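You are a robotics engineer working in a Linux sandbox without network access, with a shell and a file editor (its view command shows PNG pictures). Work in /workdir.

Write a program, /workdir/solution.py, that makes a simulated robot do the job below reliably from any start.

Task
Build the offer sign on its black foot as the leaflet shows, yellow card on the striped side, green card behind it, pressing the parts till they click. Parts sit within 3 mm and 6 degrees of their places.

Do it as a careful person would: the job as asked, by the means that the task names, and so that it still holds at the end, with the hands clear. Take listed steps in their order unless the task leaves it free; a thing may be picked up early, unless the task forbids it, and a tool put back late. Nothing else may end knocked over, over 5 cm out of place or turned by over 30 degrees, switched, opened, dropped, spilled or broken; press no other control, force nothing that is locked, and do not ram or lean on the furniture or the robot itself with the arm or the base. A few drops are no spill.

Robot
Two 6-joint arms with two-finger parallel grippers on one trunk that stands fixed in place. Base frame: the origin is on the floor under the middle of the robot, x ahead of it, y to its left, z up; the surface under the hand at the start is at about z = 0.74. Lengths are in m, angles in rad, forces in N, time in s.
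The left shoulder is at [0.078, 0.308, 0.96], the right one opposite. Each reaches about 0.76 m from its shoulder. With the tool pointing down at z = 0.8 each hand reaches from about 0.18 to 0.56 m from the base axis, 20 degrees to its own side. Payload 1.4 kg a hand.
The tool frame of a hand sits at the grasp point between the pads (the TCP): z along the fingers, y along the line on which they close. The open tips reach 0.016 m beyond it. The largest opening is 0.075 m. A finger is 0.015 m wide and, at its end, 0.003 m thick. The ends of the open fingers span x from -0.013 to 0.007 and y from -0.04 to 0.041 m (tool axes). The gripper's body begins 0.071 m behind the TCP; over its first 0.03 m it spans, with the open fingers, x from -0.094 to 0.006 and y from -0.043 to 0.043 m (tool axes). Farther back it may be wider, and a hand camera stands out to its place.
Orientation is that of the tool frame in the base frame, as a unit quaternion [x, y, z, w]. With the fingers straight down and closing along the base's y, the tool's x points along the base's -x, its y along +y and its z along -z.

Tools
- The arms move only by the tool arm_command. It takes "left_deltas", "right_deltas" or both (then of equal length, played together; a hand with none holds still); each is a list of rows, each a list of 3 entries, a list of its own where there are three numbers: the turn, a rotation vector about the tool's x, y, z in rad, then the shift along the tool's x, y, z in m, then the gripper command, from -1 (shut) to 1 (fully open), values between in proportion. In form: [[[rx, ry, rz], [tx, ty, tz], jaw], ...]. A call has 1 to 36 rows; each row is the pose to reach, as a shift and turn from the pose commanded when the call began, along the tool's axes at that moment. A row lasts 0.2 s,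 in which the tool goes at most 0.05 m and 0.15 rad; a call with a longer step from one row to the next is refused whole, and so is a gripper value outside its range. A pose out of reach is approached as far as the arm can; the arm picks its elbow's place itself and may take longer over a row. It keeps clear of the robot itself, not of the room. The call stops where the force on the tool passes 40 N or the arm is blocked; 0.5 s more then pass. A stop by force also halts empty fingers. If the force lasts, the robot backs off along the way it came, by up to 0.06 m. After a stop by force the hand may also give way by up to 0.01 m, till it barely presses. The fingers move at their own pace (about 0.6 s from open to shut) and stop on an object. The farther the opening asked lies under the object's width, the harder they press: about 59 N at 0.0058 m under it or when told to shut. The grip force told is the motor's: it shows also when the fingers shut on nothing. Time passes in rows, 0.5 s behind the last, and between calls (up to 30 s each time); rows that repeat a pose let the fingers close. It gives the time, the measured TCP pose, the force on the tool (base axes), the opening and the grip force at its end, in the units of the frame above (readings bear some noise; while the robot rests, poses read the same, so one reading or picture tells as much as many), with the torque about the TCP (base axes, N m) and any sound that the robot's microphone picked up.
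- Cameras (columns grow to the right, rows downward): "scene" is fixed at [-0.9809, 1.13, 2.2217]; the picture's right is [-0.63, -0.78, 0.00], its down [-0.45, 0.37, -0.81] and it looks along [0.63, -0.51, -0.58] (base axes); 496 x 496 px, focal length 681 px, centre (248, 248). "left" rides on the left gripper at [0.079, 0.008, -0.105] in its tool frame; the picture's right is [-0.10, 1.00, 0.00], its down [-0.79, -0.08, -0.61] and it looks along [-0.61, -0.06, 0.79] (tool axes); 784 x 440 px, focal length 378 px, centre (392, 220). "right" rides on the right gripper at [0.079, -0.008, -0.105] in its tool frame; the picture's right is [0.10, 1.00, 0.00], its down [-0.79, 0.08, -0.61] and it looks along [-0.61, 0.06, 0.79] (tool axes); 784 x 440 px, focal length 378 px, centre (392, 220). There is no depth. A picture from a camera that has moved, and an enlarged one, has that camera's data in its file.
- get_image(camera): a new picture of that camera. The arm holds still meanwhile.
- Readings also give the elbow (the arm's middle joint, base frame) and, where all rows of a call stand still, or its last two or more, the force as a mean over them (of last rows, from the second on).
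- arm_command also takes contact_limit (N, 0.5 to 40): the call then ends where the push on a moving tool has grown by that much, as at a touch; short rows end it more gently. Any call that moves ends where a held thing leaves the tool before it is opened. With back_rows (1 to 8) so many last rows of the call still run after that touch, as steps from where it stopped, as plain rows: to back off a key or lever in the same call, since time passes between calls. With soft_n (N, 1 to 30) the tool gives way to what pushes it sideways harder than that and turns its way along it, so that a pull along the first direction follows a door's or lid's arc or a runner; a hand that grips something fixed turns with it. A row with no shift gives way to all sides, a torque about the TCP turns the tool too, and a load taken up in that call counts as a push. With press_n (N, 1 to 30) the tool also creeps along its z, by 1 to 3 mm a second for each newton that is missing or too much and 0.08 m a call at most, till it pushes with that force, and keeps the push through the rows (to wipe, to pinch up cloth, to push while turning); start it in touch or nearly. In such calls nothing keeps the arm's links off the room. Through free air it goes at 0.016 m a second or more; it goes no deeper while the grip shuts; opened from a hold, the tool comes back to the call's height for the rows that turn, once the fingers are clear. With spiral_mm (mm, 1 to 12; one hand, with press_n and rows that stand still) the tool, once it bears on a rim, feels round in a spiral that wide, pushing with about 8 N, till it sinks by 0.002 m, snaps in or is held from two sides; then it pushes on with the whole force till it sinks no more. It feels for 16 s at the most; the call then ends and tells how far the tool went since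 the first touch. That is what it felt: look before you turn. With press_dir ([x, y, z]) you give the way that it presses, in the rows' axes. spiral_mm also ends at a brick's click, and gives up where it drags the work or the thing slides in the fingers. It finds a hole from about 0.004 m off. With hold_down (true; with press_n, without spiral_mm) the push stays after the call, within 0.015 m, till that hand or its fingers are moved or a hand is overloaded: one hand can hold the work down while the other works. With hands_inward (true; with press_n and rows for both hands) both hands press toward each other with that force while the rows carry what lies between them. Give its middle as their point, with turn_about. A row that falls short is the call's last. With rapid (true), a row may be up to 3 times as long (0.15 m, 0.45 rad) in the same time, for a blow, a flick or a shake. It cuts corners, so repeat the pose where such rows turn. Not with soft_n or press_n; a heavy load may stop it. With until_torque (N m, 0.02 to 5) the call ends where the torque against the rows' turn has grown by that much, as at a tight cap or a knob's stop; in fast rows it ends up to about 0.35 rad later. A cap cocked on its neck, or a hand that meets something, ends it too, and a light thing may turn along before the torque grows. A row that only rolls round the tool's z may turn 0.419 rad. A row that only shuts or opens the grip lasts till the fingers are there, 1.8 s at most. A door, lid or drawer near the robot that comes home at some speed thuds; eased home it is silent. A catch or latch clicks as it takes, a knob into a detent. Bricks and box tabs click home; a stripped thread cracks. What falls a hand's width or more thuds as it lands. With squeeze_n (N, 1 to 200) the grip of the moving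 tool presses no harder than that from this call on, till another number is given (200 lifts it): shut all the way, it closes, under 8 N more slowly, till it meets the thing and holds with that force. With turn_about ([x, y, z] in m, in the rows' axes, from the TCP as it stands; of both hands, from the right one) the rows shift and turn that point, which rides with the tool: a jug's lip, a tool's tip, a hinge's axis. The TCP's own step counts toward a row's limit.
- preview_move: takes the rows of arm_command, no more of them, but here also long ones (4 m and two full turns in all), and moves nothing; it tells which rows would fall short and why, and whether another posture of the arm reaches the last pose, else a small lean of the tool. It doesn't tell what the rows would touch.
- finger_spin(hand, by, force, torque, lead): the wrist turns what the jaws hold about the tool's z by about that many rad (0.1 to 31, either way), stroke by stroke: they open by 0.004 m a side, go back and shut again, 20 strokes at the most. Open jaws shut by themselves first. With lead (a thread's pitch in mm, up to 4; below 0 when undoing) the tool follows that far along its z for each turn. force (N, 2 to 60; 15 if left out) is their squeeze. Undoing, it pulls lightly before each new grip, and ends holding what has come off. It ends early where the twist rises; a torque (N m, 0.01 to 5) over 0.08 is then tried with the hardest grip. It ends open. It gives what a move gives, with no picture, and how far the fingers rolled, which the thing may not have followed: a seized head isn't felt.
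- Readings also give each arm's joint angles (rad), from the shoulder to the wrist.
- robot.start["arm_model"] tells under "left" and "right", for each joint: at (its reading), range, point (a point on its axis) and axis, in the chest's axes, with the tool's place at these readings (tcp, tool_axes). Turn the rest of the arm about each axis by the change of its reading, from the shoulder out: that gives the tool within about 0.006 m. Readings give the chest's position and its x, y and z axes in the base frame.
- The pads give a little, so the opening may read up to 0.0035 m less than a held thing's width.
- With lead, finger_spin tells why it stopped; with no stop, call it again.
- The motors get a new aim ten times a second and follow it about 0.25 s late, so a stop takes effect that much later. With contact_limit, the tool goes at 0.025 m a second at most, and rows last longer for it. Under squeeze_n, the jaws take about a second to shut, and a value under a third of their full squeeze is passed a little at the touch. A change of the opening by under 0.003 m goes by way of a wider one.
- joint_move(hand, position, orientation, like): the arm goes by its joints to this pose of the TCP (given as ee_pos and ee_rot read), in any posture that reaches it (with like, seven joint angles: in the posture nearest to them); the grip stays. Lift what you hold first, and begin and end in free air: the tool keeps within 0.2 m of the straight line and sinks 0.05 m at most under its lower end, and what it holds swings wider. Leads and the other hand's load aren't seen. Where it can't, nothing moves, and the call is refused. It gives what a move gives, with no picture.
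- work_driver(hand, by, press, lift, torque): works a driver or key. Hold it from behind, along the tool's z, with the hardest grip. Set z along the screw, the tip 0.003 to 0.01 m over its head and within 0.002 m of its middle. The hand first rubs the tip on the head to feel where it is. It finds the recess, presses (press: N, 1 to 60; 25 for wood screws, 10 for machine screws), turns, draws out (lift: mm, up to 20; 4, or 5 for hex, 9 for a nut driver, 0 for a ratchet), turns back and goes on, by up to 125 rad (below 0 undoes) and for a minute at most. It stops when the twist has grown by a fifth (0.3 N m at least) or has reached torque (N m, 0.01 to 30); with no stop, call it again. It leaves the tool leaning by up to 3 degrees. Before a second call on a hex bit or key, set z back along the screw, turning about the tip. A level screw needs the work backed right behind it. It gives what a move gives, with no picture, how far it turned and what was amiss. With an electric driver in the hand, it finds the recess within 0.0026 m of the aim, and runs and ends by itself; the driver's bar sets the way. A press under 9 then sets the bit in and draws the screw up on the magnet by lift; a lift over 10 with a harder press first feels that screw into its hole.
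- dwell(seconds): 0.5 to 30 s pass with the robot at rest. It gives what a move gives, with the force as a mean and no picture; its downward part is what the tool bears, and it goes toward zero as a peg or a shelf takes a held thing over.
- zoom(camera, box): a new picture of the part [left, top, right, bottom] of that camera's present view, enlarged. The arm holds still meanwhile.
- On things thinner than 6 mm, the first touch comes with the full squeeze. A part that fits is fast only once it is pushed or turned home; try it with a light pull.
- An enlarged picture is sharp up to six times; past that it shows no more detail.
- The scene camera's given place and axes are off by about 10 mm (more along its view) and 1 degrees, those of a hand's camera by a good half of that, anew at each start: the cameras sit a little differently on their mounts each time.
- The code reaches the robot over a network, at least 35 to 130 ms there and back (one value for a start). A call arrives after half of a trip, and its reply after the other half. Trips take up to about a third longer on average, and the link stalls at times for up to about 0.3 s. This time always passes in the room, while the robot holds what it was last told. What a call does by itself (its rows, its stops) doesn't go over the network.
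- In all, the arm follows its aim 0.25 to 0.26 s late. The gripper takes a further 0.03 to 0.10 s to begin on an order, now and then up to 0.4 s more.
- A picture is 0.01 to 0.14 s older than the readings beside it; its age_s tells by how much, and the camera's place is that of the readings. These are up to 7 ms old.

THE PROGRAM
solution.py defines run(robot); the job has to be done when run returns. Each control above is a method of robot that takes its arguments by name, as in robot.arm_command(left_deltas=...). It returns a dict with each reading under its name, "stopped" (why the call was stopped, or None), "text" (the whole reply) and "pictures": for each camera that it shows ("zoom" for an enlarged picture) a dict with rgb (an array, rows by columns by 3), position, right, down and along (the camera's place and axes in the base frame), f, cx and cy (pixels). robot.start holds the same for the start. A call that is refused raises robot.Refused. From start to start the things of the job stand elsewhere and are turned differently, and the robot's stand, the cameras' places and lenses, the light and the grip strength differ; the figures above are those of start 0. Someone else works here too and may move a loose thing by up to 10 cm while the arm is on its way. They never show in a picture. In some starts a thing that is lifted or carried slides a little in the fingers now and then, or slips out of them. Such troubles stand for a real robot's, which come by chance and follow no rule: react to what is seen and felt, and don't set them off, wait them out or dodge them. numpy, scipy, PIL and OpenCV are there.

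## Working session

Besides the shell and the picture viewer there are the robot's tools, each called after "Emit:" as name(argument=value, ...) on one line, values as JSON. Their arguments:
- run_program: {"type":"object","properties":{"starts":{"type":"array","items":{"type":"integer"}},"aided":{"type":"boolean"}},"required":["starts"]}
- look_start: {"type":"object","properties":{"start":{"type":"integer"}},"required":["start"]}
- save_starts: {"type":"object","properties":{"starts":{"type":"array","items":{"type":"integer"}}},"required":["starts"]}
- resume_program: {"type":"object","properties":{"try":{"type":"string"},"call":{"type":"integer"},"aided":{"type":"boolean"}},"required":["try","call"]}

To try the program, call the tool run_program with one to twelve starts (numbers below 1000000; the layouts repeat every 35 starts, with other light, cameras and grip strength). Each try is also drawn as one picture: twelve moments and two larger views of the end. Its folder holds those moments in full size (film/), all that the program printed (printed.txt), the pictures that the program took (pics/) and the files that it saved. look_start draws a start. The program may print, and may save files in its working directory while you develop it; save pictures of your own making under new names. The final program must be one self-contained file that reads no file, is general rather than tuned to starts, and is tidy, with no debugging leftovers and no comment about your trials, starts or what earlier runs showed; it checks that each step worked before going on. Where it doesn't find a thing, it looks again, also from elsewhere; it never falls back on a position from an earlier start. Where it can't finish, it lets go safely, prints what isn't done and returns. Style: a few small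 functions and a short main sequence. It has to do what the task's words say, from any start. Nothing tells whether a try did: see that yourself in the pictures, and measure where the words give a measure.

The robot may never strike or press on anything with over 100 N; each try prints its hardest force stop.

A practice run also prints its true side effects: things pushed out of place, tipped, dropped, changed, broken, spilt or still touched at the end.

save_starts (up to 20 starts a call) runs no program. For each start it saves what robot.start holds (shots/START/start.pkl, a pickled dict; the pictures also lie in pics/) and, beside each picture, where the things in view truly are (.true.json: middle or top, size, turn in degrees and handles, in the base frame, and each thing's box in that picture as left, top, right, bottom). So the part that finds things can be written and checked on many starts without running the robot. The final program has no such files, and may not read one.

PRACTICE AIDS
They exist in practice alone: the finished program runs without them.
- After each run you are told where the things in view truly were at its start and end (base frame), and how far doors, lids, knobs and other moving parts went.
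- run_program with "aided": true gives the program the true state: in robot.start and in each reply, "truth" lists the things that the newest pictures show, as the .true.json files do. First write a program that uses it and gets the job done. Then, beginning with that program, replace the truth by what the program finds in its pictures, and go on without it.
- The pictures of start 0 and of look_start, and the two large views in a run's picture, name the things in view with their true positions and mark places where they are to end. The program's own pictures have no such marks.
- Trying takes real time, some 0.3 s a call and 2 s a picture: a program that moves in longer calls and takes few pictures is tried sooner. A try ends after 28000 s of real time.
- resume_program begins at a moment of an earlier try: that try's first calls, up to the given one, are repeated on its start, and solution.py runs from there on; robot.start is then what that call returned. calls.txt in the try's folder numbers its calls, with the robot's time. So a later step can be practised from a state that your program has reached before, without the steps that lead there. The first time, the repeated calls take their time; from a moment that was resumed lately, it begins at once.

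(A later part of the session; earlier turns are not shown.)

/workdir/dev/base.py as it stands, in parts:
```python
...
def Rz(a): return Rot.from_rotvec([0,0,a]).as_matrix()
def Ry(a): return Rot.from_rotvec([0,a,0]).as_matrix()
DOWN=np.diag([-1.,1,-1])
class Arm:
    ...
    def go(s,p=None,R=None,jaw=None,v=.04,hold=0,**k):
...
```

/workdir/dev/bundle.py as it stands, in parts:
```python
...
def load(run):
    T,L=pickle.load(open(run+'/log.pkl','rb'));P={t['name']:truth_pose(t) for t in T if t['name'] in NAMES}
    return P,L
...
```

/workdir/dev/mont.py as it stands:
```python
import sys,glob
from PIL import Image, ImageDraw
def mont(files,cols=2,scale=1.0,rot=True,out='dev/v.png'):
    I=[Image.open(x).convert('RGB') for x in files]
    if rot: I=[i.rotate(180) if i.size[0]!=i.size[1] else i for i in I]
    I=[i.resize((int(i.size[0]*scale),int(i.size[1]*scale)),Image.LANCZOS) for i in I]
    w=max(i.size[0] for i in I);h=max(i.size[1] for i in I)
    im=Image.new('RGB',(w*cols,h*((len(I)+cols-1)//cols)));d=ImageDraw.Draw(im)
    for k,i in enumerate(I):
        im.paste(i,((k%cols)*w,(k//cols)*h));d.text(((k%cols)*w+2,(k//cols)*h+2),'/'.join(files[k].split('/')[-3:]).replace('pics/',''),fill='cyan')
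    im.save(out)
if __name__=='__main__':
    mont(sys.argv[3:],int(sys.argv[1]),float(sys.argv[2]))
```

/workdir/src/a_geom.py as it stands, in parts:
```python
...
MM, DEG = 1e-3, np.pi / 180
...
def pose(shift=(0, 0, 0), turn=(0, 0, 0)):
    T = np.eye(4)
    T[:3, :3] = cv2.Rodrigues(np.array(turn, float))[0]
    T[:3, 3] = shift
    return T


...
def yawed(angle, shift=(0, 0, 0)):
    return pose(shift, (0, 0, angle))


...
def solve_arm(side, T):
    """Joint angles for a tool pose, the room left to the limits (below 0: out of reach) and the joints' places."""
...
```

View /workdir/start0/pics/000_scene.png

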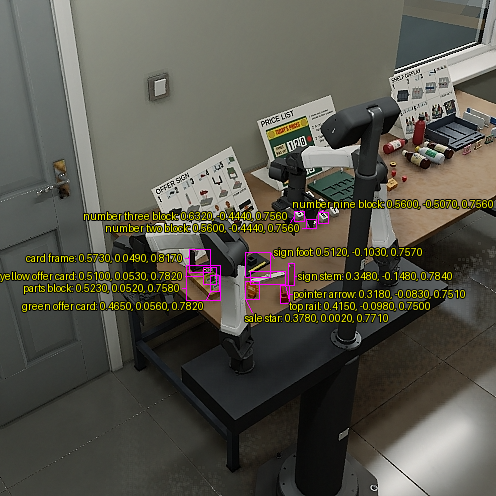

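View /workdir/dev/layouts.png

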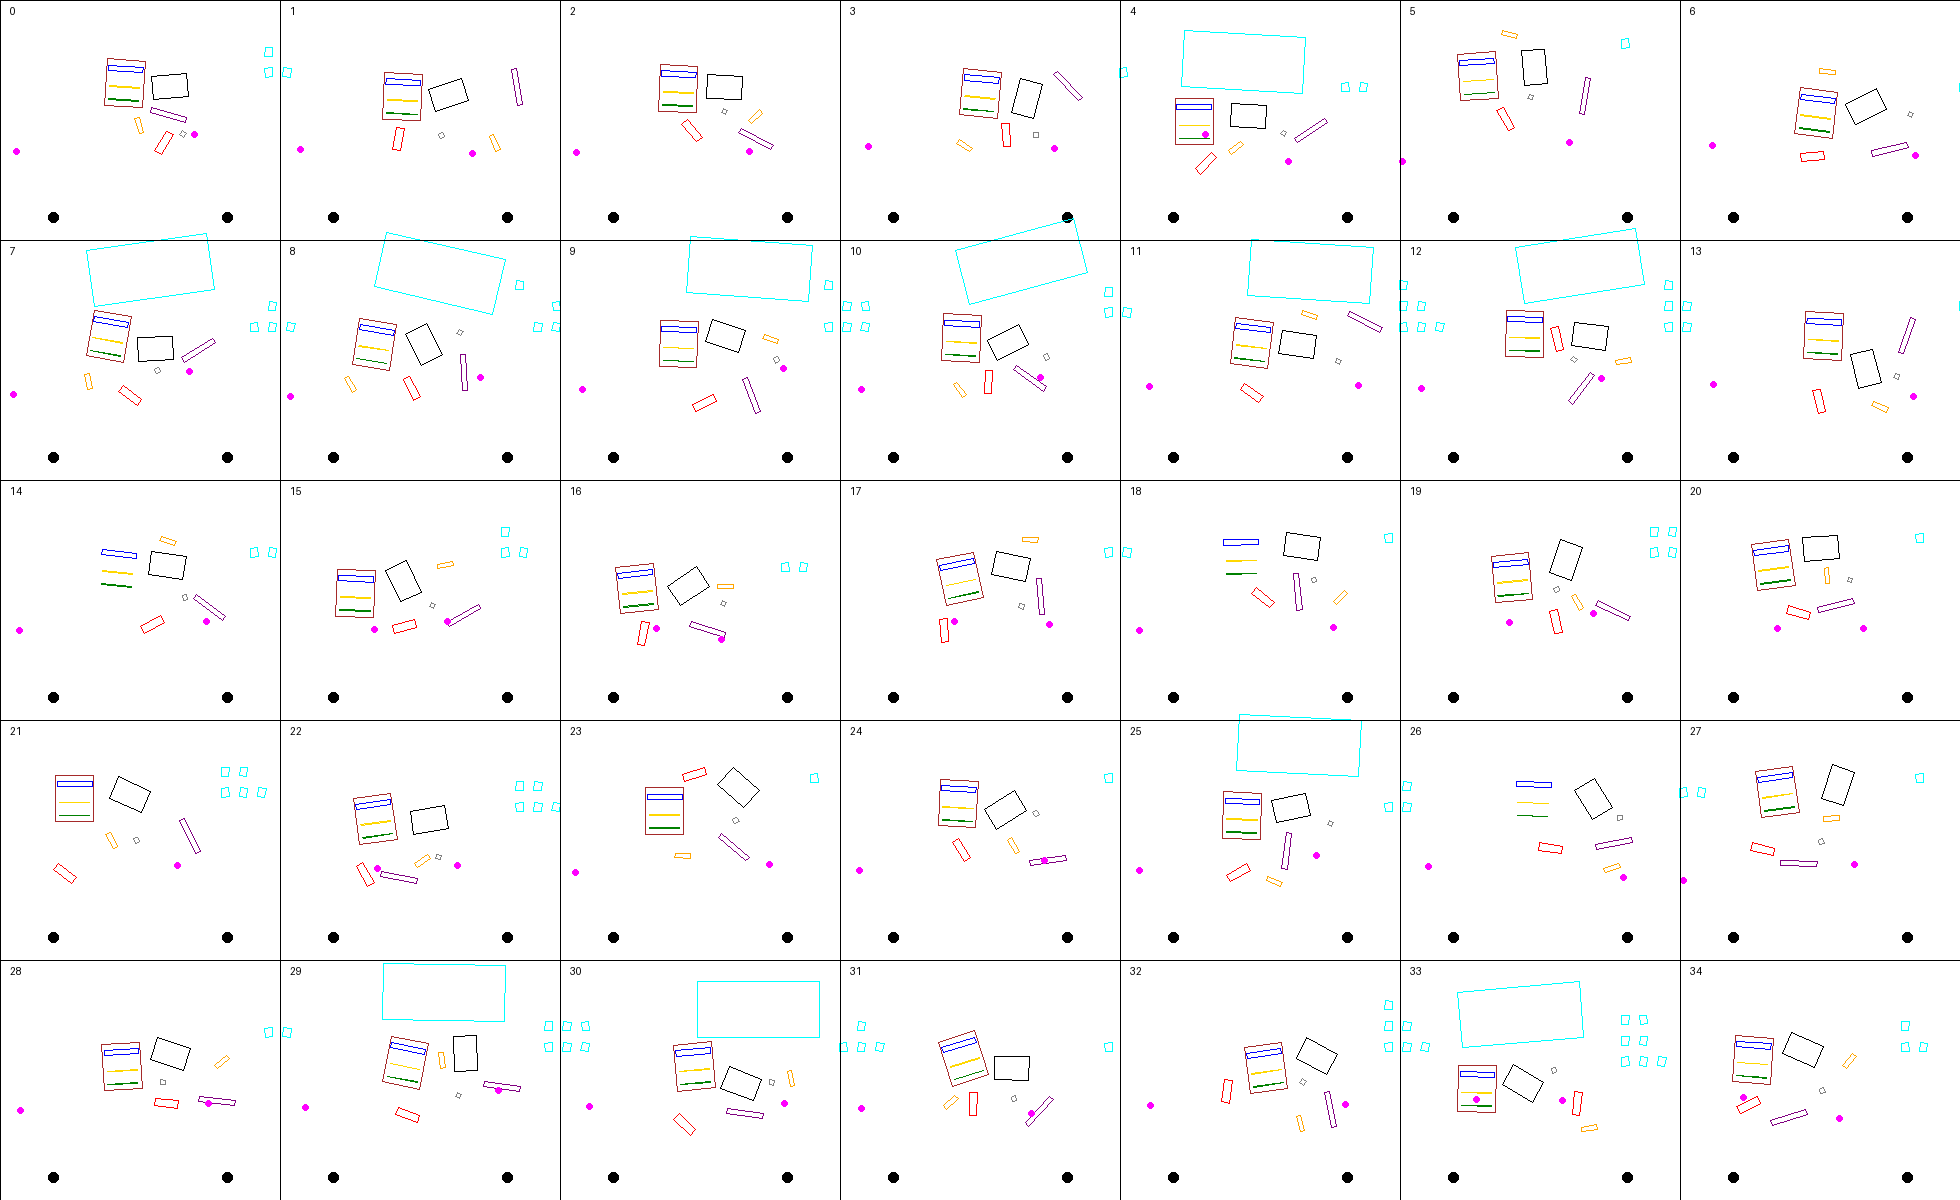

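```bash
cd /workdir && cat dev/layouts.py dev/fing.py dev/stiff.py; cat solution.py | tail -30; ls runs/009_start4/pics | head -100 | tr '\n' ' '; python3 -c "
import json
print(json.dumps(json.load(open('shots/0/pics/000_scene.true.json')))[:3000])"; ls shots/0 shots/0/pics
```

```text
import json,pickle,numpy as np
from PIL import Image, ImageDraw
names=['sign foot','sign stem','pointer arrow','card frame','yellow offer card','green offer card','top rail','sale star','parts block']
im=Image.new('RGB',(7*280,5*240),'white');d=ImageDraw.Draw(im)
col=dict(zip(names,['black','gray','red','blue','gold','green','purple','orange','brown']))
for s in range(35):
    T={}
    for c in ['scene','left','right']:
        for t in json.load(open(f'shots/{s}/pics/000_{c}.true.json'))['things']: T[t['name']]=t
    st=pickle.load(open(f'shots/{s}/start.pkl','rb'))
    print(s,' '.join(f"{n.split()[-1] if 'card' not in n.split()[-1] else n.split()[0]}({T[n]['centre'][0]:.2f},{T[n]['centre'][1]:.2f},{T[n]['yaw']:.0f})" if n in T else n+'??' for n in names), T['sign foot']['foot_top_z'])
    ox,oy=(s%7)*280+140,(s//7)*240+235
    P=lambda x,y:(ox-y*290,oy-x*290)
    for n,t in T.items():
        c=np.array(t['centre'][:2]);a=np.radians(t['yaw']);u=np.array([np.cos(a),np.sin(a)])*t['size'][0]/2;v=np.array([-np.sin(a),np.cos(a)])*t['size'][1]/2
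        d.polygon([P(*(c+i*u+j*v)) for i,j in[(1,1),(1,-1),(-1,-1),(-1,1)]],outline=col.get(n,'cyan'))
    for h in['left','right']:
        p=P(*st[h+'_ee_pos'][:2]);d.ellipse([p[0]-3,p[1]-3,p[0]+3,p[1]+3],fill='magenta')
    for y in(.3,-.3):
        p=P(.06,y);d.ellipse([p[0]-5,p[1]-5,p[0]+5,p[1]+5],fill='black')
    d.text((ox-130,oy-230),str(s),fill='black')
    d.rectangle([ox-140,oy-235,ox+140,oy+5],outline='black')
im.save('dev/layouts.png')
exec(open('dev/bundle.py').read().split("if __name__")[0])
# rings: z, front x, back x, inner y, outer y at front, outer y at back
F0=np.array([[16,5,-4.3,0,2.8,2.8],[13,5.5,-9,0,3.7,3.7],[-10.9,5.7,-29.7,.5,7.9,7.9],[-40,6.2,-48.7,.7,19.6,19.6]],float);F=F0.copy()
def solids(F,s):
    r=[[(b,s*i,z),(f,s*i,z),(f,s*o,z),(b,s*ob,z)] for z,f,b,i,o,ob in F]
    return [[r[k],r[k+1]] for k in range(len(r)-1)]
def verts(F,s): return np.array([(l[0],l[1]) for S in solids(F,s) for l in Shape.faces_and_edges(np.array(S,float)*MM)[1]])
G=[]
for run in('runs/009_start4','runs/009_start16'):
    _,L=load(run)
    for side in SIDES:G.append([side,mount(side),[(Picture(side,r[k]),round(r['w']/.00375)*.00375) for r in L if r['tag']=='finger' and r['side']==side for k in('pic','zoom')][:6]])
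for s in range(35):
    st=pickle.load(open(f'shots/{s}/start.pkl','rb'))
    for side in SIDES:G.append([side,mount(side),[(Picture(side,st['pictures'][side]),.075)]])
def outs(SH,pic,M,w):
    O=[]
    for k,s in enumerate((-1,1)):
        T=inv(M)@pose((0,s*w/2,0));o=Outline(pic,SH[k],T,(),3 if pic.f<400 else 6);O.append((s,T,o))
    return O
def mkf(F):
    SH=[Shape(solids(F,s),tint=(-1,-1,-1),smooth=range(9)) for s in(-1,1)]
    for S in SH:
        keep=(S.points[:,2]>-.036)&((abs(S.along[:,2])>.2)|(S.points[:,2]>.0155))
        for a in 'edge share points along n1 n2 bevel kind'.split():setattr(S,a,getattr(S,a)[keep])
    return SH
SH=mkf(F)
for g in G:
    pic,w=g[2][0];best=(0,0)
    for dz in np.arange(-.018,.019,.003):
        M=g[1]@pose((0,0,dz));O=outs(SH,pic,M,w);sh,sc=pic.shifts(np.vstack([o.pixels for _,_,o in O]),np.vstack([o.normals for _,_,o in O]),50,2)[0]
        if sc>best[0]:best=(sc,M@pose((-sh[0]*.115/pic.f,-sh[1]*.115/pic.f,0)))
    g[1]=best[1]
free=[(k,j) for k in range(4) for j in range(6) if (k,j) not in((0,0),(3,0),(1,0)) and j!=5];nk=len(free)
for wd in (4,4,3,3,3,2,2,2,1.5,1.5,1.5,1.5,1,1,1,.7,.7,.7,.7):
    F[:,5]=F[:,4];SH=mkf(F);dV={}
    for k,j in free:
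        F2=F.copy();F2[k,j]+=.01;F2[:,5]=F2[:,4];dV[k,j]={s:(verts(F2,s)-verts(F,s))*100 for s in(-1,1)}
    N=nk+6*len(G);H=np.zeros((N,N));b=np.zeros(N);sc=[]
    for i,(k,j) in enumerate(free):sg=.2 if j==3 else 4;H[i,i]+=sg**-2;b[i]+=(F0[k,j]-F[k,j])/sg**2
    for gi,(side,M,pics) in enumerate(G):
        a=nk+6*gi;sg=np.array([.004]*3+[.01]*3);H[a:a+6,a:a+6]+=np.diag(sg**-2);b[a:a+6]+=to_twist(inv(M)@mount(side))/sg**2;tot=[]
        for pic,w in pics:
            for s,T,o in outs(SH,pic,M,w):
                ww=wd*(1 if pic.f<400 else 1.5);o.search(int(3*ww+4));r,wt,J=o.misfit(T,ww);S=SH[(s+1)//2];e=S.edge[o.index];sh=S.share[o.index][:,None]
                JJ=np.c_[np.array([np.sum((dV[k][s][e,0]*(1-sh)+dV[k][s][e,1]*sh)*J[:,:3],1) for k in free]).T,-J@adj(inv(T))];ii=np.r_[0:nk,a:a+6];W=wt*.1/(1+wd**2)
                H[np.ix_(ii,ii)]+=JJ.T@(JJ*W[:,None]);b[ii]+=JJ.T@(W*r);tot+=list(wt)
        sc.append(np.mean(tot))
    x=np.linalg.solve(H,b)
    for i,kj in enumerate(free):F[kj]+=x[i]
    for gi,g in enumerate(G):g[1]=g[1]@from_twist(x[nk+6*gi:nk+6*gi+6])
print(F,np.sort(sc)[[0,1,2,5,10,37,-1]])
X=np.array([to_twist(inv(mount(g[0]))@g[1]) for g in G])/([MM]*3+[DEG]*3);print(X[:4]);print(X.mean(0),X.std(0),abs(X).max(0))
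I=[draw(G[g][2][k][0],[o for _,_,o in outs(SH,*[G[g][2][k][0],G[g][1],G[g][2][k][1]])]) for g,k in((0,1),(0,5),(3,3),(9,0))]
Image.fromarray(np.vstack([np.hstack(I[:2]),np.hstack(I[2:])])).save('dev/v.png')
exec(open('src/a_geom.py').read());import pickle,sys
np.set_printoptions(precision=2,suppress=True,linewidth=170)
X=[];Y=[]
for p,R,r in pickle.load(open(sys.argv[1],'rb')):
    C=np.eye(4);C[:3,:3]=R;C[:3,3]=p;q=np.array(r['right_joint angles']);qm=np.array([q[0],q[1],q[3],q[4],np.pi/2-q[5],-q[6]])
    M=np.eye(4);M[:3,:3]=Rotation.from_quat(r['right_ee_rot']).as_matrix();M[:3,3]=r['right_ee_pos'];pts,ax=joint_axes('right',M)
    J=np.c_[np.cross(ax,M[:3,3]-pts),ax];X.append(qm-solve_arm('right',C)[0]);Y.append(J@np.r_[r['right_mean force'],r['right_ft_torque']])
    if r['stopped']:print(r['stopped'])
X=np.array(X);Y=np.array(Y)
for j in range(6):
    k=X[:,j]@Y[:,j]/(X[:,j]@X[:,j]);print(j,round(k,1),np.std(Y[:,j]-k*X[:,j]).round(3),np.abs(Y[:,j]).max().round(2))
    a.go(p,R);print(q.round(3),a.last[a.side+'_joint angles'])
    if size: zoomat(a.r,a.side,X,size)
CAMP=np.array([.079,0,-.105])
def viewfrom(a,X,az,el,dist,size,up=0.):
    """camera at azimuth az / elevation el (deg) from X"""
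    X=np.array(X);d=-np.array([np.cos(np.radians(el))*np.cos(np.radians(az)),np.cos(np.radians(el))*np.sin(np.radians(az)),np.sin(np.radians(el))]);C=X-d*dist
    best=None
    for yaw in np.radians(np.arange(-180,180,10)):
      for tilt in np.radians(np.arange(-20,70,5)):
       for roll in np.radians(np.arange(-40,41,10)):
        R=Rz(yaw)@Ry(-tilt)@Rx(roll)@DOWN;v=R.T@d;ang=np.degrees(np.arctan2(-v[0],v[2]))
        if not(16<ang<26) or abs(v[1])>.3:continue
        p=C-R@CAMP
        if p[2]<.9+up or ik(a.side,p,R) is None:continue
        c=abs(roll)+abs(v[1])*2+abs(ang-21)*.02+.2*Rot.from_matrix(R@a.R.T).magnitude()
        if best is None or c<best[0]:best=(c,p,R)
    if best is None:print('no view',X,az,el);return
    a.last=a.r.joint_move(hand=a.side,position=list(best[1]),orientation=list(Rot.from_matrix(best[2]).as_quat()));a.p,a.R=best[1:]
    print(a.last['stopped'],(a.meas()[0]-a.p).round(4))
    zoomat(a.r,a.side,X,size)
def run(robot):
    globals()['print']=lambda *a:None
    a=Arm(robot,'right');rng=np.random.default_rng(0);LOG=[]
    for xy,R in(([.42,-.27],Ry(-.5)@DOWN),([.40,-.33],Rz(.7)@Ry(-.4)@DOWN)):
        a.go([*xy,.82],R,jaw=-1);a.go([*xy,.765]);a.go([*xy,.745],v=.005)
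        for k in range(14):
            r=a.go(np.r_[xy,.756]+np.r_[rng.normal(0,.004,2),-rng.uniform(.01,.025)],Rot.from_rotvec(rng.normal(0,.03,3)).as_matrix()@R,v=.005,hold=3)
            LOG.append((a.p,a.R,{k:v for k,v in r.items() if k!='pictures'}))
        a.go([*xy,.82],R)
    pickle.dump(LOG,open('log.pkl','wb'))
000_left.json 000_left.png 000_right.json 000_right.png 000_scene.json 000_scene.png 001_left.json 001_left.png 005_right.json 005_right.png 006_zoom.json 006_zoom.png 009_right.json 009_right.png 010_zoom.json 010_zoom.png 012_right.json 012_right.png 013_zoom.json 013_zoom.png 016_right.json 016_right.png 017_zoom.json 017_zoom.png 019_right.json 019_right.png 020_zoom.json 020_zoom.png 022_right.json 022_right.png 023_zoom.json 023_zoom.png 026_right.json 026_right.png 027_zoom.json 027_zoom.png 029_right.json 029_right.png 030_zoom.json 030_zoom.png 032_right.json 032_right.png 033_zoom.json 033_zoom.png 035_right.json 035_right.png 037_zoom.json 037_zoom.png 039_right.json 039_right.png 040_zoom.json 040_zoom.png 042_right.json 042_right.png 043_zoom.json 043_zoom.png 045_right.json 045_right.png 046_zoom.json 046_zoom.png 049_right.json 049_right.png 050_zoom.json 050_zoom.png 052_right.json 052_right.png 053_zoom.json 053_zoom.png 055_right.json 055_right.png 056_zoom.json 056_zoom.png 059_right.json 059_right.png 060_zoom.json 060_zoom.png 062_right.json 062_right.png 063_zoom.json 063_zoom.png 065_right.json 065_right.png 066_zoom.json 066_zoom.png 068_right.json 068_right.png 069_zoom.json 069_zoom.png 072_right.json 072_right.png 073_zoom.json 073_zoom.png 075_right.json 075_right.png 076_zoom.json 076_zoom.png 078_right.json 078_right.png 079_zoom.json 079_zoom.png {"time_s": 0.0, "things": [{"name": "sign foot", "centre": [0.512, -0.103, 0.757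], "size": [0.12, 0.08, 0.034], "yaw": -85.0, "tilt": 0, "foot_top_z": [0.74, 0.774], "box": [245, 252, 270, 277]}, {"name": "pointer arrow", "centre": [0.318, -0.083, 0.751], "size": [0.079, 0.026, 0.022], "yaw": -31.0, "tilt": 0, "foot_top_z": [0.74, 0.762], "box": [280, 285, 289, 303]}, {"name": "green offer card", "centre": [0.465, 0.056, 0.782], "size": [0.104, 0.002, 0.073], "yaw": -94.0, "tilt": 2, "foot_top_z": [0.746, 0.819], "box": [210, 275, 219, 291]}, {"name": "yellow offer card", "centre": [0.51, 0.053, 0.782], "size": [0.104, 0.002, 0.073], "yaw": -94.0, "tilt": 2, "foot_top_z": [0.746, 0.819], "box": [203, 267, 216, 284]}, {"name": "sign stem", "centre": [0.348, -0.148, 0.784], "size": [0.016, 0.016, 0.088], "yaw": -128.0, "tilt": 0, "foot_top_z": [0.74, 0.828], "box": [288, 263, 294, 285]}, {"name": "card frame", "centre": [0.573, 0.049, 0.817], "size": [0.119, 0.018, 0.106], "yaw": -94.0, "tilt": 0, "foot_top_z": [0.764, 0.869], "box": [189, 249, 210, 272]}, {"name": "top rail", "centre": [0.415, -0.098, 0.75], "size": [0.125, 0.018, 0.021], "yaw": 74.0, "tilt": 0, "foot_top_z": [0.74, 0.761], "box": [250, 271, 285, 284]}, {"name": "sale star", "centre": [0.378, 0.002, 0.771], "size": [0.054, 0.016, 0.063], "yaw": -163.0, "tilt": 0, "foot_top_z": [0.74, 0.803], "box": [245, 281, 259, 299]}, {"name": "parts block", "centre": [0.523, 0.052, 0.758], "size": [0.13, 0.16, 0.037], "yaw": -94.0, "tilt": 0, "foot_top_z": [0.74, 0.777], "box": [186, 265, 220, 300]}, {"name": "number two block", "centre": [0.56, -0.444, 0.756], "size": [0.026, 0.03, 0.032], "yaw": -85.0, "tilt": 0, "foot_top_z": [0.74, 0.772], "box": [306, 219, 316, 228]}, {"name": "number three block", "centre": [0.632, -0.444, 0.756], "size": [0.026, 0.03, 0.032], "yaw": -91.0, "tilt": 0, "foot_top_z":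 [0.74, 0.772], "box": [294, 211, 304, 221]}, {"name": "number nine block", "centre": [0.56, -0.507, 0.756], "size": [0.026, 0.03, 0.032], "yaw": -94.0, "tilt": 0, "foot_top_z": [0.74, 0.772], "box": [318, 212, 328, 223]}]}
shots/0:
pics
start.pkl

shots/0/pics:
000_left.json
000_left.png
000_left.true.json
000_right.json
000_right.png
000_right.true.json
000_scene.json
000_scene.png
000_scene.true.json
```

```bash
cd /workdir && python3 dev/mont.py 2 0.8 shots/0/pics/000_left.png shots/0/pics/000_right.png shots/5/pics/000_left.png shots/5/pics/000_right.png shots/13/pics/000_left.png shots/13/pics/000_right.png
```

```text
(no output)
```

View /workdir/dev/v.png

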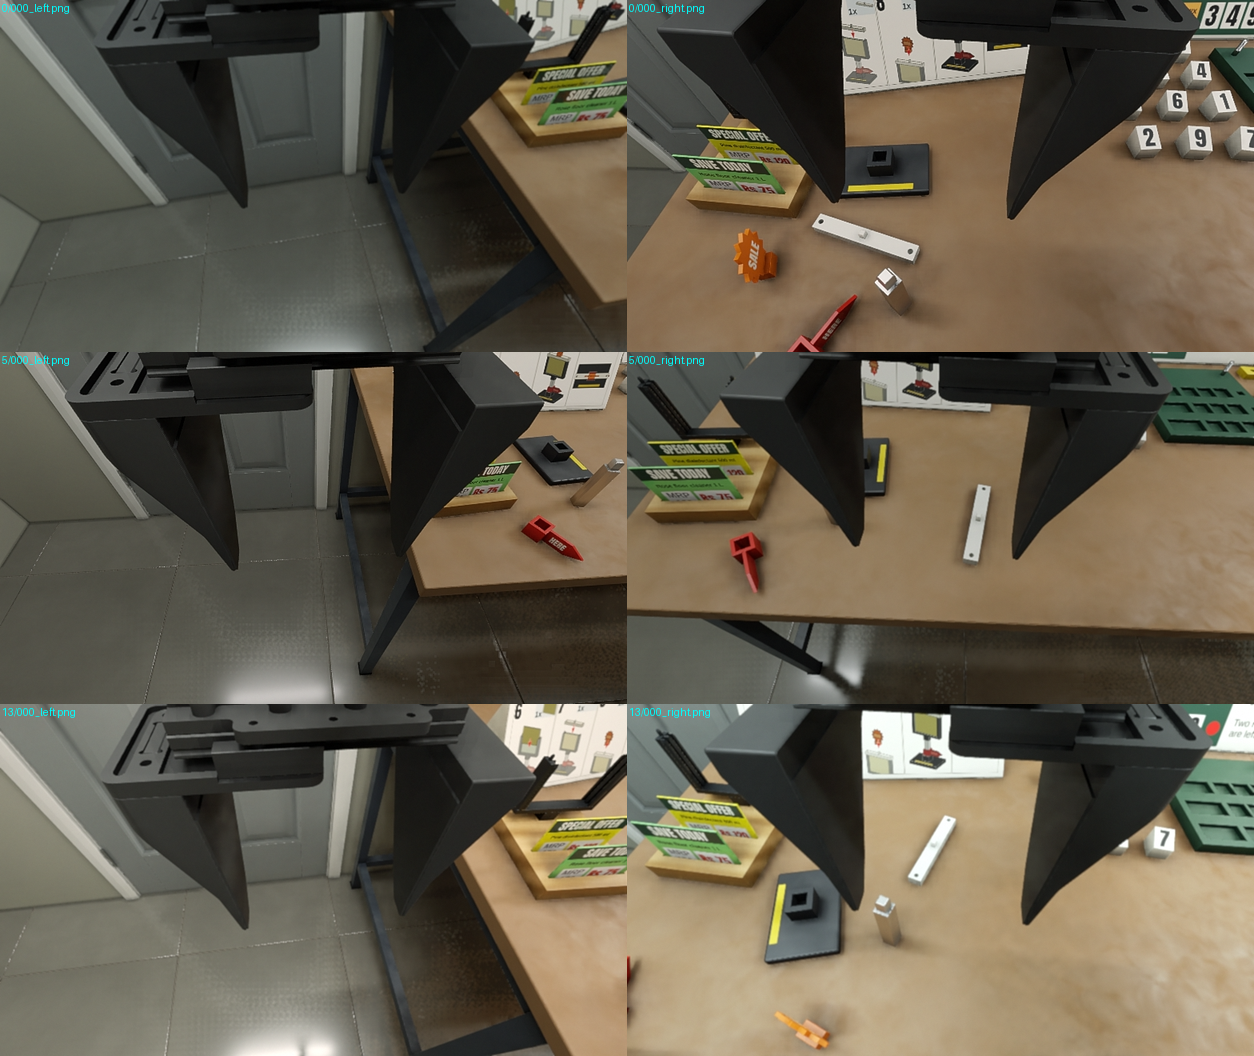

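```bash
cd /workdir && cp dev/base.py solution.py && cat >> solution.py <<'EOF'
def run(robot):
    a=Arm(robot,'right')
    R=Rz(np.radians(5))@Ry(-.5)@DOWN
    a.go([.47,-.103,.90],R)
    a.go([.512,-.103,.83],R)
    a.go([.512,-.103,.772],R,v=.01,hold=2)
    robot.get_image(camera='right')
    r=a.go(jaw=-1,hold=5);print(r['text'])
    a.go([.512,-.103,.80],R,v=.01)
    R2=Rz(np.radians(60))@Ry(-.5)@DOWN
    a.go([.45,-.25,.80],R2,v=.01)
    a.go([.45,-.25,.770],R2,v=.01)
    r=a.go(jaw=1,hold=5);print(r['text'])
    a.go([.42,-.28,.90],R2,v=.02)
EOF
```

```text
(no output)
```

Emit:
run_program(starts=[0])

```text
start 0: the program ran to its end; ended at 18 s after 10 calls; force stops 0; side effects: none; picture: runs/012_start0/film.png
truly, at the start (base frame, m): sign foot middle [0.512, -0.103, 0.757], turned -85.0 degrees; pointer arrow middle [0.318, -0.083, 0.751], turned -31.0 degrees; green offer card middle [0.465, 0.056, 0.782], turned -94.0 degrees; yellow offer card middle [0.51, 0.053, 0.782], turned -94.0 degrees; sign stem middle [0.348, -0.148, 0.784], turned -128.0 degrees; card frame middle [0.573, 0.049, 0.817], turned -94.0 degrees; top rail middle [0.415, -0.098, 0.75], turned 74.0 degrees; sale star middle [0.378, 0.002, 0.771], turned -163.0 degrees; parts block middle [0.523, 0.052, 0.758], turned -94.0 degrees; number two block middle [0.56, -0.444, 0.756], turned -85.0 degrees; number three block middle [0.632, -0.444, 0.756], turned -91.0 degrees; number nine block middle [0.56, -0.507, 0.756], turned -94.0 degrees
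truly, at the end (base frame, m): sign foot middle [0.426, -0.252, 0.757], turned -32.0 degrees; pointer arrow middle [0.318, -0.083, 0.751], turned -31.0 degrees; green offer card middle [0.465, 0.056, 0.782], turned -94.0 degrees; yellow offer card middle [0.51, 0.053, 0.782], turned -94.0 degrees; sign stem middle [0.348, -0.148, 0.784], turned -128.0 degrees; card frame middle [0.573, 0.049, 0.817], turned -94.0 degrees; top rail middle [0.401, -0.1, 0.75], turned 71.0 degrees; sale star middle [0.378, 0.002, 0.771], turned -163.0 degrees; number nine block middle [0.56, -0.507, 0.756], turned -94.0 degrees; number three block middle [0.632, -0.444, 0.756], turned -91.0 degrees; number seven block middle [0.56, -0.57, 0.756], turned -99.0 degrees; number eight block middle [0.704, -0.444, 0.756], turned -91.0 degrees; parts block middle [0.523, 0.052, 0.758], turned -94.0 degrees; number one block middle [0.632, -0.57, 0.756], turned -83.0 degrees; offer sign leaflet middle [0.781, -0.104, 0.873], turned -79.0 degrees
8  0.2  1. ] [-0.17  0.26 -0.19] F [-3.4, -3.2, 0.7] None []
right cmd [ 0.512 -0.103  0.772] err [0.3 1.2 2.5] [ 0.07 -0.2  -0.14] F [0.2, 0.3, 0.3] None []
right cmd [ 0.512 -0.103  0.772] err [0. 3. 2.] [-0.61 -0.62  0.75] F [0.1, 1.6, -0.8] None []
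time_s: 7.3
left_ee_pos: [0.287, 0.4253, 0.957]
left_ee_rot: [-0.001, 1.0, 0.006, 0.002]
left_contact_force: [0.4, 0.0, 0.7]
left_mean force: [0.1, -0.1, -0.07]
left_ft_torque: [-0.03, -0.04, 0.03]
left_gripper_width: 0.0749
left_grasp_force: 0.0
left_joint angles: [-0.428, 0.098, 0.0, 1.815, 1.222, 1.581, -0.426]
left_elbow: [0.1006, 0.3185, 1.2245]
right_ee_pos: [0.512, -0.1, 0.774]
right_ee_rot: [-0.05, 0.966, 0.007, 0.252]
right_contact_force: [0.1, 1.6, -0.8]
right_mean force: [-0.21, 1.18, 0.0]
right_ft_torque: [-0.47, 0.03, 0.01]
right_gripper_width: 0.0302
right_grasp_force: 57.4
right_joint angles: [0.449, 0.798, 0.0, 1.592, 0.271, 1.747, 0.302]
right_elbow: [0.2463, -0.2074, 1.1441]
right joints allow a turn about the tool's z of: [1.745, -2.443]
chest position: [-0.0, 0.0, 0.9599]
chest axes: [[1.0, 0.0, 0.0], [0.0, 1.0, -0.0001], [0.0, 0.0001, 1.0]]
right cmd [ 0.512 -0.103  0.8  ] err [ -8.3  -2.4 -22.4] [-1.7   1.81  0.86] F [3.9, 3.3, -7.0] None []
right cmd [ 0.45 -0.25  0.8 ] err [-18.2  -4.4 -23. ] [-1.79  3.91 -0.04] F [2.3, 1.2, -12.2] None []
right cmd [ 0.45 -0.25  0.77] err [-18.5  -4.    4. ] [-1.36  3.9  -0.09] F [-7.0, -0.8, 9.4] None []
right cmd [ 0.45 -0.25  0.77] err [ 1.  -1.3  2.4] [-0.5  -0.26  0.04] F [0.5, 0.3, 1.6] None []
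time_s: 16.2
left_ee_pos: [0.287, 0.4253, 0.957]
left_ee_rot: [-0.001, 1.0, 0.006, 0.002]
left_contact_force: [1.0, 0.9, 0.1]
left_mean force: [0.07, -0.1, 0.02]
left_ft_torque: [0.0, 0.0, -0.01]
left_gripper_width: 0.0749
left_grasp_force: 0.1
left_joint angles: [-0.428, 0.098, 0.0, 1.815, 1.222, 1.581, -0.426]
left_elbow: [0.1006, 0.3185, 1.2245]
right_ee_pos: [0.451, -0.2513, 0.7724]
right_ee_rot: [-0.486, 0.839, 0.119, 0.214]
right_contact_force: [0.5, 0.3, 1.6]
right_mean force: [-0.85, -0.16, 1.49]
right_ft_torque: [-0.05, 0.03, 0.01]
right_gripper_width: 0.0753
right_grasp_force: 0.1
right_joint angles: [0.038, 0.574, 0.0, 1.981, 0.298, 1.161, -0.949]
right_elbow: [0.2216, -0.2928, 1.181]
right joints allow a turn about the tool's z of: [3.142, -1.047]
chest position: [-0.0, 0.0, 0.9599]
chest axes: [[1.0, 0.0, 0.0], [0.0, 1.0, 0.0], [0.0, 0.0, 1.0]]
right cmd [ 0.42 -0.28  0.9 ] err [-1.7  0.3 -2. ] [-0.14  0.4  -0.19] F [0.2, 0.2, -1.1] None []
```

```bash
cd /workdir && df -h . | tail -1 && cat > dev/t3.py <<'EOF'
exec(open('src/a_geom.py').read())
for tilt in (0,10,20,30):
  for yaw in (0,-20):
    for x in (.2,.25,.3):
        zs=[z for z in np.arange(.9,1.3,.01) if solve_arm('left',yawed(yaw*DEG,(x,.15,z))@pose(turn=(0,-tilt*DEG,0))@DOWN)[1]>.05]
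        print(tilt,yaw,x,np.round([zs[0],zs[-1]],2) if zs else None)
EOF
python3 dev/t3.py; cat runs/012_start0/calls.txt; ls runs/012_start0 runs/012_start0/pics; cat runs/012_start0/pics/000_left.json
```

```text
/dev/vda        252G  1.9G   80G   3% /
0 0 0.2 [0.9  1.02]
0 0 0.25 [0.9  1.02]
0 0 0.3 [0.9  1.01]
0 -20 0.2 [0.9  1.02]
0 -20 0.25 [0.9  1.02]
0 -20 0.3 [0.9  1.01]
10 0 0.2 [0.9  1.04]
10 0 0.25 [0.9  1.05]
10 0 0.3 [0.9  1.05]
10 -20 0.2 [0.9  1.05]
10 -20 0.25 [0.9  1.05]
10 -20 0.3 [0.9  1.05]
20 0 0.2 [0.9  1.06]
20 0 0.25 [0.9  1.08]
20 0 0.3 [0.9  1.09]
20 -20 0.2 [0.9  1.08]
20 -20 0.25 [0.9  1.09]
20 -20 0.3 [0.9 1.1]
30 0 0.2 [0.9  1.08]
30 0 0.25 [0.9  1.11]
30 0 0.3 [0.9  1.12]
30 -20 0.2 [0.9  1.11]
30 -20 0.25 [0.9  1.13]
30 -20 0.3 [0.9  1.14]
1 1.5 s arm_command
2 2.7 s arm_command
3 5.0 s arm_command
4 5.1 s get_image
5 7.3 s arm_command
6 8.7 s arm_command
7 12.6 s arm_command
8 14.0 s arm_command
9 16.2 s arm_command
10 18.3 s arm_command
runs/012_start0:
calls.txt
film
film.png
pics
printed.txt
solution.py

runs/012_start0/pics:
000_left.json
000_left.png
000_right.json
000_right.png
000_scene.json
000_scene.png
004_right.json
004_right.png
{"position": [0.2078, 0.4321, 1.0612], "right": [0.0945, 0.9955, 0.0111], "down": [0.7849, -0.0814, 0.6143], "along": [0.6124, -0.0493, -0.789], "f": 377.6, "cx": 392.0, "cy": 220.0, "age_s": 0.131}
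```

```bash
cd /workdir && cp dev/base.py solution.py && cat >> solution.py <<'EOF'
def run(robot):
    globals()['print']=lambda *a:None
    L=[];T={}
    A={s:Arm(robot,s) for s in('left','right')}
    for a in A.values(): a.go(a.p+[0,0,.05])
    for x,y,z,yaw,tilt in((.24,.15,1.01,10,0),(.29,.14,1.08,8,22)):
        for s,a in A.items():
            k=1 if s=='left' else -1
            a.go([x,k*y,z],Rz(np.radians(-k*yaw))@Ry(np.radians(-tilt))@DOWN)
        for s,a in A.items():
            r=robot.get_image(camera=s);L.append((s,r['pictures'][s]))
            for t in r['truth']['things'] if isinstance(r['truth'],dict) else r['truth']:T[t['name']]=t
    pickle.dump((T,L,{s:robot.start['pictures'][s] for s in A}),open('log.pkl','wb'))
EOF
```

```text
(no output)
```

Emit:
run_program(starts=[5,6,11,23,26,33], aided=true)

```text
start 5: the program ran to its end; ended at 8 s after 10 calls; force stops 0; side effects: none; picture: runs/013_start5/film.png
truly, at the start (base frame, m): sign foot middle [0.578, 0.019, 0.757], turned 4.0 degrees; pointer arrow middle [0.4, 0.118, 0.751], turned -150.0 degrees; green offer card middle [0.488, 0.21, 0.782], turned -86.0 degrees; yellow offer card middle [0.533, 0.213, 0.782], turned -86.0 degrees; sign stem middle [0.476, 0.032, 0.784], turned -106.0 degrees; card frame middle [0.597, 0.218, 0.817], turned -86.0 degrees; top rail middle [0.479, -0.156, 0.75], turned 170.0 degrees; sale star middle [0.691, 0.105, 0.771], turned 75.0 degrees; number two block middle [0.66, -0.294, 0.756], turned -85.0 degrees; parts block middle [0.547, 0.214, 0.758], turned -86.0 degrees
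truly, at the end (base frame, m): sign foot middle [0.578, 0.019, 0.757], turned 4.0 degrees; pointer arrow middle [0.4, 0.118, 0.751], turned -150.0 degrees; green offer card middle [0.488, 0.21, 0.782], turned -86.0 degrees; yellow offer card middle [0.533, 0.213, 0.782], turned -86.0 degrees; sign stem middle [0.476, 0.032, 0.784], turned -106.0 degrees; card frame middle [0.597, 0.218, 0.817], turned -86.0 degrees; top rail middle [0.479, -0.156, 0.75], turned 170.0 degrees; sale star middle [0.691, 0.105, 0.771], turned 75.0 degrees; parts block middle [0.547, 0.214, 0.758], turned -86.0 degrees

start 6: the program ran to its end; ended at 8 s after 10 calls; force stops 0; side effects: none; picture: runs/013_start6/film.png
truly, at the start (base frame, m): sign foot middle [0.442, -0.158, 0.757], turned 116.0 degrees; pointer arrow middle [0.271, 0.026, 0.751], turned 95.0 degrees; green offer card middle [0.362, 0.02, 0.782], turned -97.0 degrees; yellow offer card middle [0.407, 0.015, 0.782], turned -97.0 degrees; sign stem middle [0.415, -0.311, 0.784], turned -117.0 degrees; card frame middle [0.47, 0.007, 0.817], turned -97.0 degrees; top rail middle [0.295, -0.241, 0.75], turned -77.0 degrees; sale star middle [0.563, -0.026, 0.771], turned -95.0 degrees; number two block middle [0.51, -0.494, 0.756], turned -85.0 degrees; number nine block middle [0.51, -0.557, 0.756], turned -94.0 degrees; parts block middle [0.42, 0.013, 0.758], turned -97.0 degrees
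truly, at the end (base frame, m): sign foot middle [0.442, -0.158, 0.757], turned 116.0 degrees; pointer arrow middle [0.271, 0.026, 0.751], turned 95.0 degrees; green offer card middle [0.362, 0.02, 0.782], turned -97.0 degrees; yellow offer card middle [0.407, 0.015, 0.782], turned -97.0 degrees; sign stem middle [0.415, -0.311, 0.784], turned -117.0 degrees; card frame middle [0.47, 0.007, 0.817], turned -97.0 degrees; top rail middle [0.295, -0.241, 0.75], turned -77.0 degrees; sale star middle [0.563, -0.026, 0.771], turned -95.0 degrees; parts block middle [0.42, 0.013, 0.758], turned -97.0 degrees

start 11: the program ran to its end; ended at 8 s after 10 calls; force stops 0; side effects: none; picture: runs/013_start11/film.png
truly, at the start (base frame, m): sign foot middle [0.449, -0.13, 0.757], turned -98.0 degrees; pointer arrow middle [0.283, 0.029, 0.751], turned 53.0 degrees; green offer card middle [0.398, 0.036, 0.782], turned -97.0 degrees; yellow offer card middle [0.442, 0.031, 0.782], turned -97.0 degrees; sign stem middle [0.391, -0.27, 0.784], turned -110.0 degrees; card frame middle [0.506, 0.023, 0.817], turned -97.0 degrees; top rail middle [0.528, -0.361, 0.75], turned -117.0 degrees; sale star middle [0.551, -0.171, 0.771], turned 71.0 degrees; number two block middle [0.51, -0.494, 0.756], turned -85.0 degrees; number nine block middle [0.51, -0.557, 0.756], turned -94.0 degrees; number three block middle [0.582, -0.494, 0.756], turned -91.0 degrees; number seven block middle [0.51, -0.62, 0.756], turned -99.0 degrees; number six block middle [0.582, -0.557, 0.756], turned -94.0 degrees; number eight block middle [0.654, -0.494, 0.756], turned -91.0 degrees; parts block middle [0.456, 0.029, 0.758], turned -97.0 degrees; offer sign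 leaflet middle [0.702, -0.174, 0.873], turned -94.0 degrees
truly, at the end (base frame, m): sign foot middle [0.449, -0.13, 0.757], turned -98.0 degrees; green offer card middle [0.398, 0.036, 0.782], turned -97.0 degrees; yellow offer card middle [0.442, 0.031, 0.782], turned -97.0 degrees; sign stem middle [0.391, -0.27, 0.784], turned -110.0 degrees; card frame middle [0.506, 0.023, 0.817], turned -97.0 degrees; top rail middle [0.528, -0.361, 0.75], turned -117.0 degrees; sale star middle [0.551, -0.171, 0.771], turned 71.0 degrees; parts block middle [0.456, 0.029, 0.758], turned -97.0 degrees

start 23: the program ran to its end; ended at 9 s after 10 calls; force stops 0; side effects: none; picture: runs/013_start23/film.png
truly, at the start (base frame, m): sign foot middle [0.577, -0.133, 0.757], turned -132.0 degrees; pointer arrow middle [0.622, 0.019, 0.751], turned -71.0 degrees; green offer card middle [0.437, 0.122, 0.782], turned -90.0 degrees; yellow offer card middle [0.482, 0.122, 0.782], turned -90.0 degrees; sign stem middle [0.465, -0.124, 0.784], turned -63.0 degrees; card frame middle [0.546, 0.121, 0.817], turned -90.0 degrees; top rail middle [0.372, -0.116, 0.75], turned -131.0 degrees; sale star middle [0.342, 0.059, 0.771], turned 87.0 degrees; number two block middle [0.61, -0.394, 0.756], turned -85.0 degrees; parts block middle [0.496, 0.122, 0.758], turned -90.0 degrees
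truly, at the end (base frame, m): sign foot middle [0.577, -0.133, 0.757], turned -132.0 degrees; pointer arrow middle [0.622, 0.019, 0.751], turned -71.0 degrees; green offer card middle [0.437, 0.122, 0.782], turned -90.0 degrees; yellow offer card middle [0.482, 0.122, 0.782], turned -90.0 degrees; sign stem middle [0.465, -0.124, 0.784], turned -63.0 degrees; card frame middle [0.546, 0.121, 0.817], turned -90.0 degrees; top rail middle [0.372, -0.116, 0.75], turned -131.0 degrees; sale star middle [0.342, 0.059, 0.771], turned 87.0 degrees; parts block middle [0.496, 0.122, 0.758], turned -90.0 degrees

start 26: the program ran to its end; ended at 8 s after 10 calls; force stops 0; side effects: none; picture: runs/013_start26/film.png
truly, at the start (base frame, m): sign foot middle [0.538, -0.185, 0.757], turned -149.0 degrees; pointer arrow middle [0.368, -0.036, 0.751], turned 81.0 degrees; green offer card middle [0.479, 0.026, 0.782], turned -92.0 degrees; yellow offer card middle [0.524, 0.024, 0.782], turned -92.0 degrees; sign stem middle [0.473, -0.276, 0.784], turned -85.0 degrees; card frame middle [0.588, 0.021, 0.817], turned -92.0 degrees; top rail middle [0.384, -0.256, 0.75], turned 101.0 degrees; sale star middle [0.3, -0.248, 0.771], turned 109.0 degrees; number two block middle [0.56, -0.494, 0.756], turned -85.0 degrees; number nine block middle [0.56, -0.557, 0.756], turned -94.0 degrees
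truly, at the end (base frame, m): sign foot middle [0.538, -0.185, 0.757], turned -149.0 degrees; pointer arrow middle [0.368, -0.036, 0.751], turned 81.0 degrees; green offer card middle [0.479, 0.026, 0.782], turned -92.0 degrees; yellow offer card middle [0.524, 0.024, 0.782], turned -92.0 degrees; sign stem middle [0.473, -0.276, 0.784], turned -85.0 degrees; card frame middle [0.588, 0.021, 0.817], turned -92.0 degrees; top rail middle [0.384, -0.256, 0.75], turned 101.0 degrees; sale star middle [0.3, -0.248, 0.771], turned 109.0 degrees; parts block middle [0.538, 0.023, 0.758], turned -92.0 degrees

start 33: the program ran to its end; ended at 7 s after 10 calls; force stops 0; side effects: none; picture: runs/013_start33/film.png
truly, at the start (base frame, m): sign foot middle [0.385, 0.059, 0.757], turned -120.0 degrees; pointer arrow middle [0.316, -0.129, 0.751], turned 174.0 degrees; green offer card middle [0.308, 0.219, 0.782], turned -91.0 degrees; yellow offer card middle [0.353, 0.218, 0.782], turned -91.0 degrees; sign stem middle [0.43, -0.048, 0.784], turned -76.0 degrees; card frame middle [0.416, 0.216, 0.817], turned -91.0 degrees; sale star middle [0.23, -0.17, 0.771], turned -82.0 degrees; parts block middle [0.366, 0.218, 0.758], turned -91.0 degrees; number two block middle [0.46, -0.294, 0.756], turned -85.0 degrees; offer sign leaflet middle [0.622, 0.066, 0.873], turned -85.0 degrees; number three block middle [0.532, -0.294, 0.756], turned -91.0 degrees; number nine block middle [0.46, -0.357, 0.756], turned -94.0 degrees; number six block middle [0.532, -0.357, 0.756], turned -94.0 degrees; number eight block middle [0.604, -0.294, 0.756], turned -91.0 degrees; number seven block middle [0.46, -0.42, 0.756], turned -99.0 degrees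; number one block middle [0.604, -0.357, 0.756], turned -83.0 degrees
truly, at the end (base frame, m): sign foot middle [0.385, 0.059, 0.757], turned -120.0 degrees; pointer arrow middle [0.316, -0.129, 0.751], turned 174.0 degrees; green offer card middle [0.308, 0.219, 0.782], turned -91.0 degrees; yellow offer card middle [0.353, 0.218, 0.782], turned -91.0 degrees; sign stem middle [0.43, -0.048, 0.784], turned -76.0 degrees; card frame middle [0.416, 0.216, 0.817], turned -91.0 degrees; sale star middle [0.23, -0.17, 0.771], turned -82.0 degrees; parts block middle [0.366, 0.218, 0.758], turned -91.0 degrees; number two block middle [0.46, -0.294, 0.756], turned -85.0 degrees; offer sign leaflet middle [0.622, 0.066, 0.873], turned -85.0 degrees; number nine block middle [0.46, -0.357, 0.756], turned -94.0 degrees; number three block middle [0.532, -0.294, 0.756], turned -91.0 degrees
```

```bash
cd /workdir; ls runs/013_start5/pics; python3 dev/mont.py 2 1 $(ls runs/013_start5/pics/*.png | tail -4) $(ls runs/013_start33/pics/*.png | tail -4)
```

```text
000_left.json
000_left.png
000_right.json
000_right.png
000_scene.json
000_scene.png
006_left.json
006_left.png
007_right.json
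007_right.png
010_left.json
010_left.png
011_right.json
011_right.png
```

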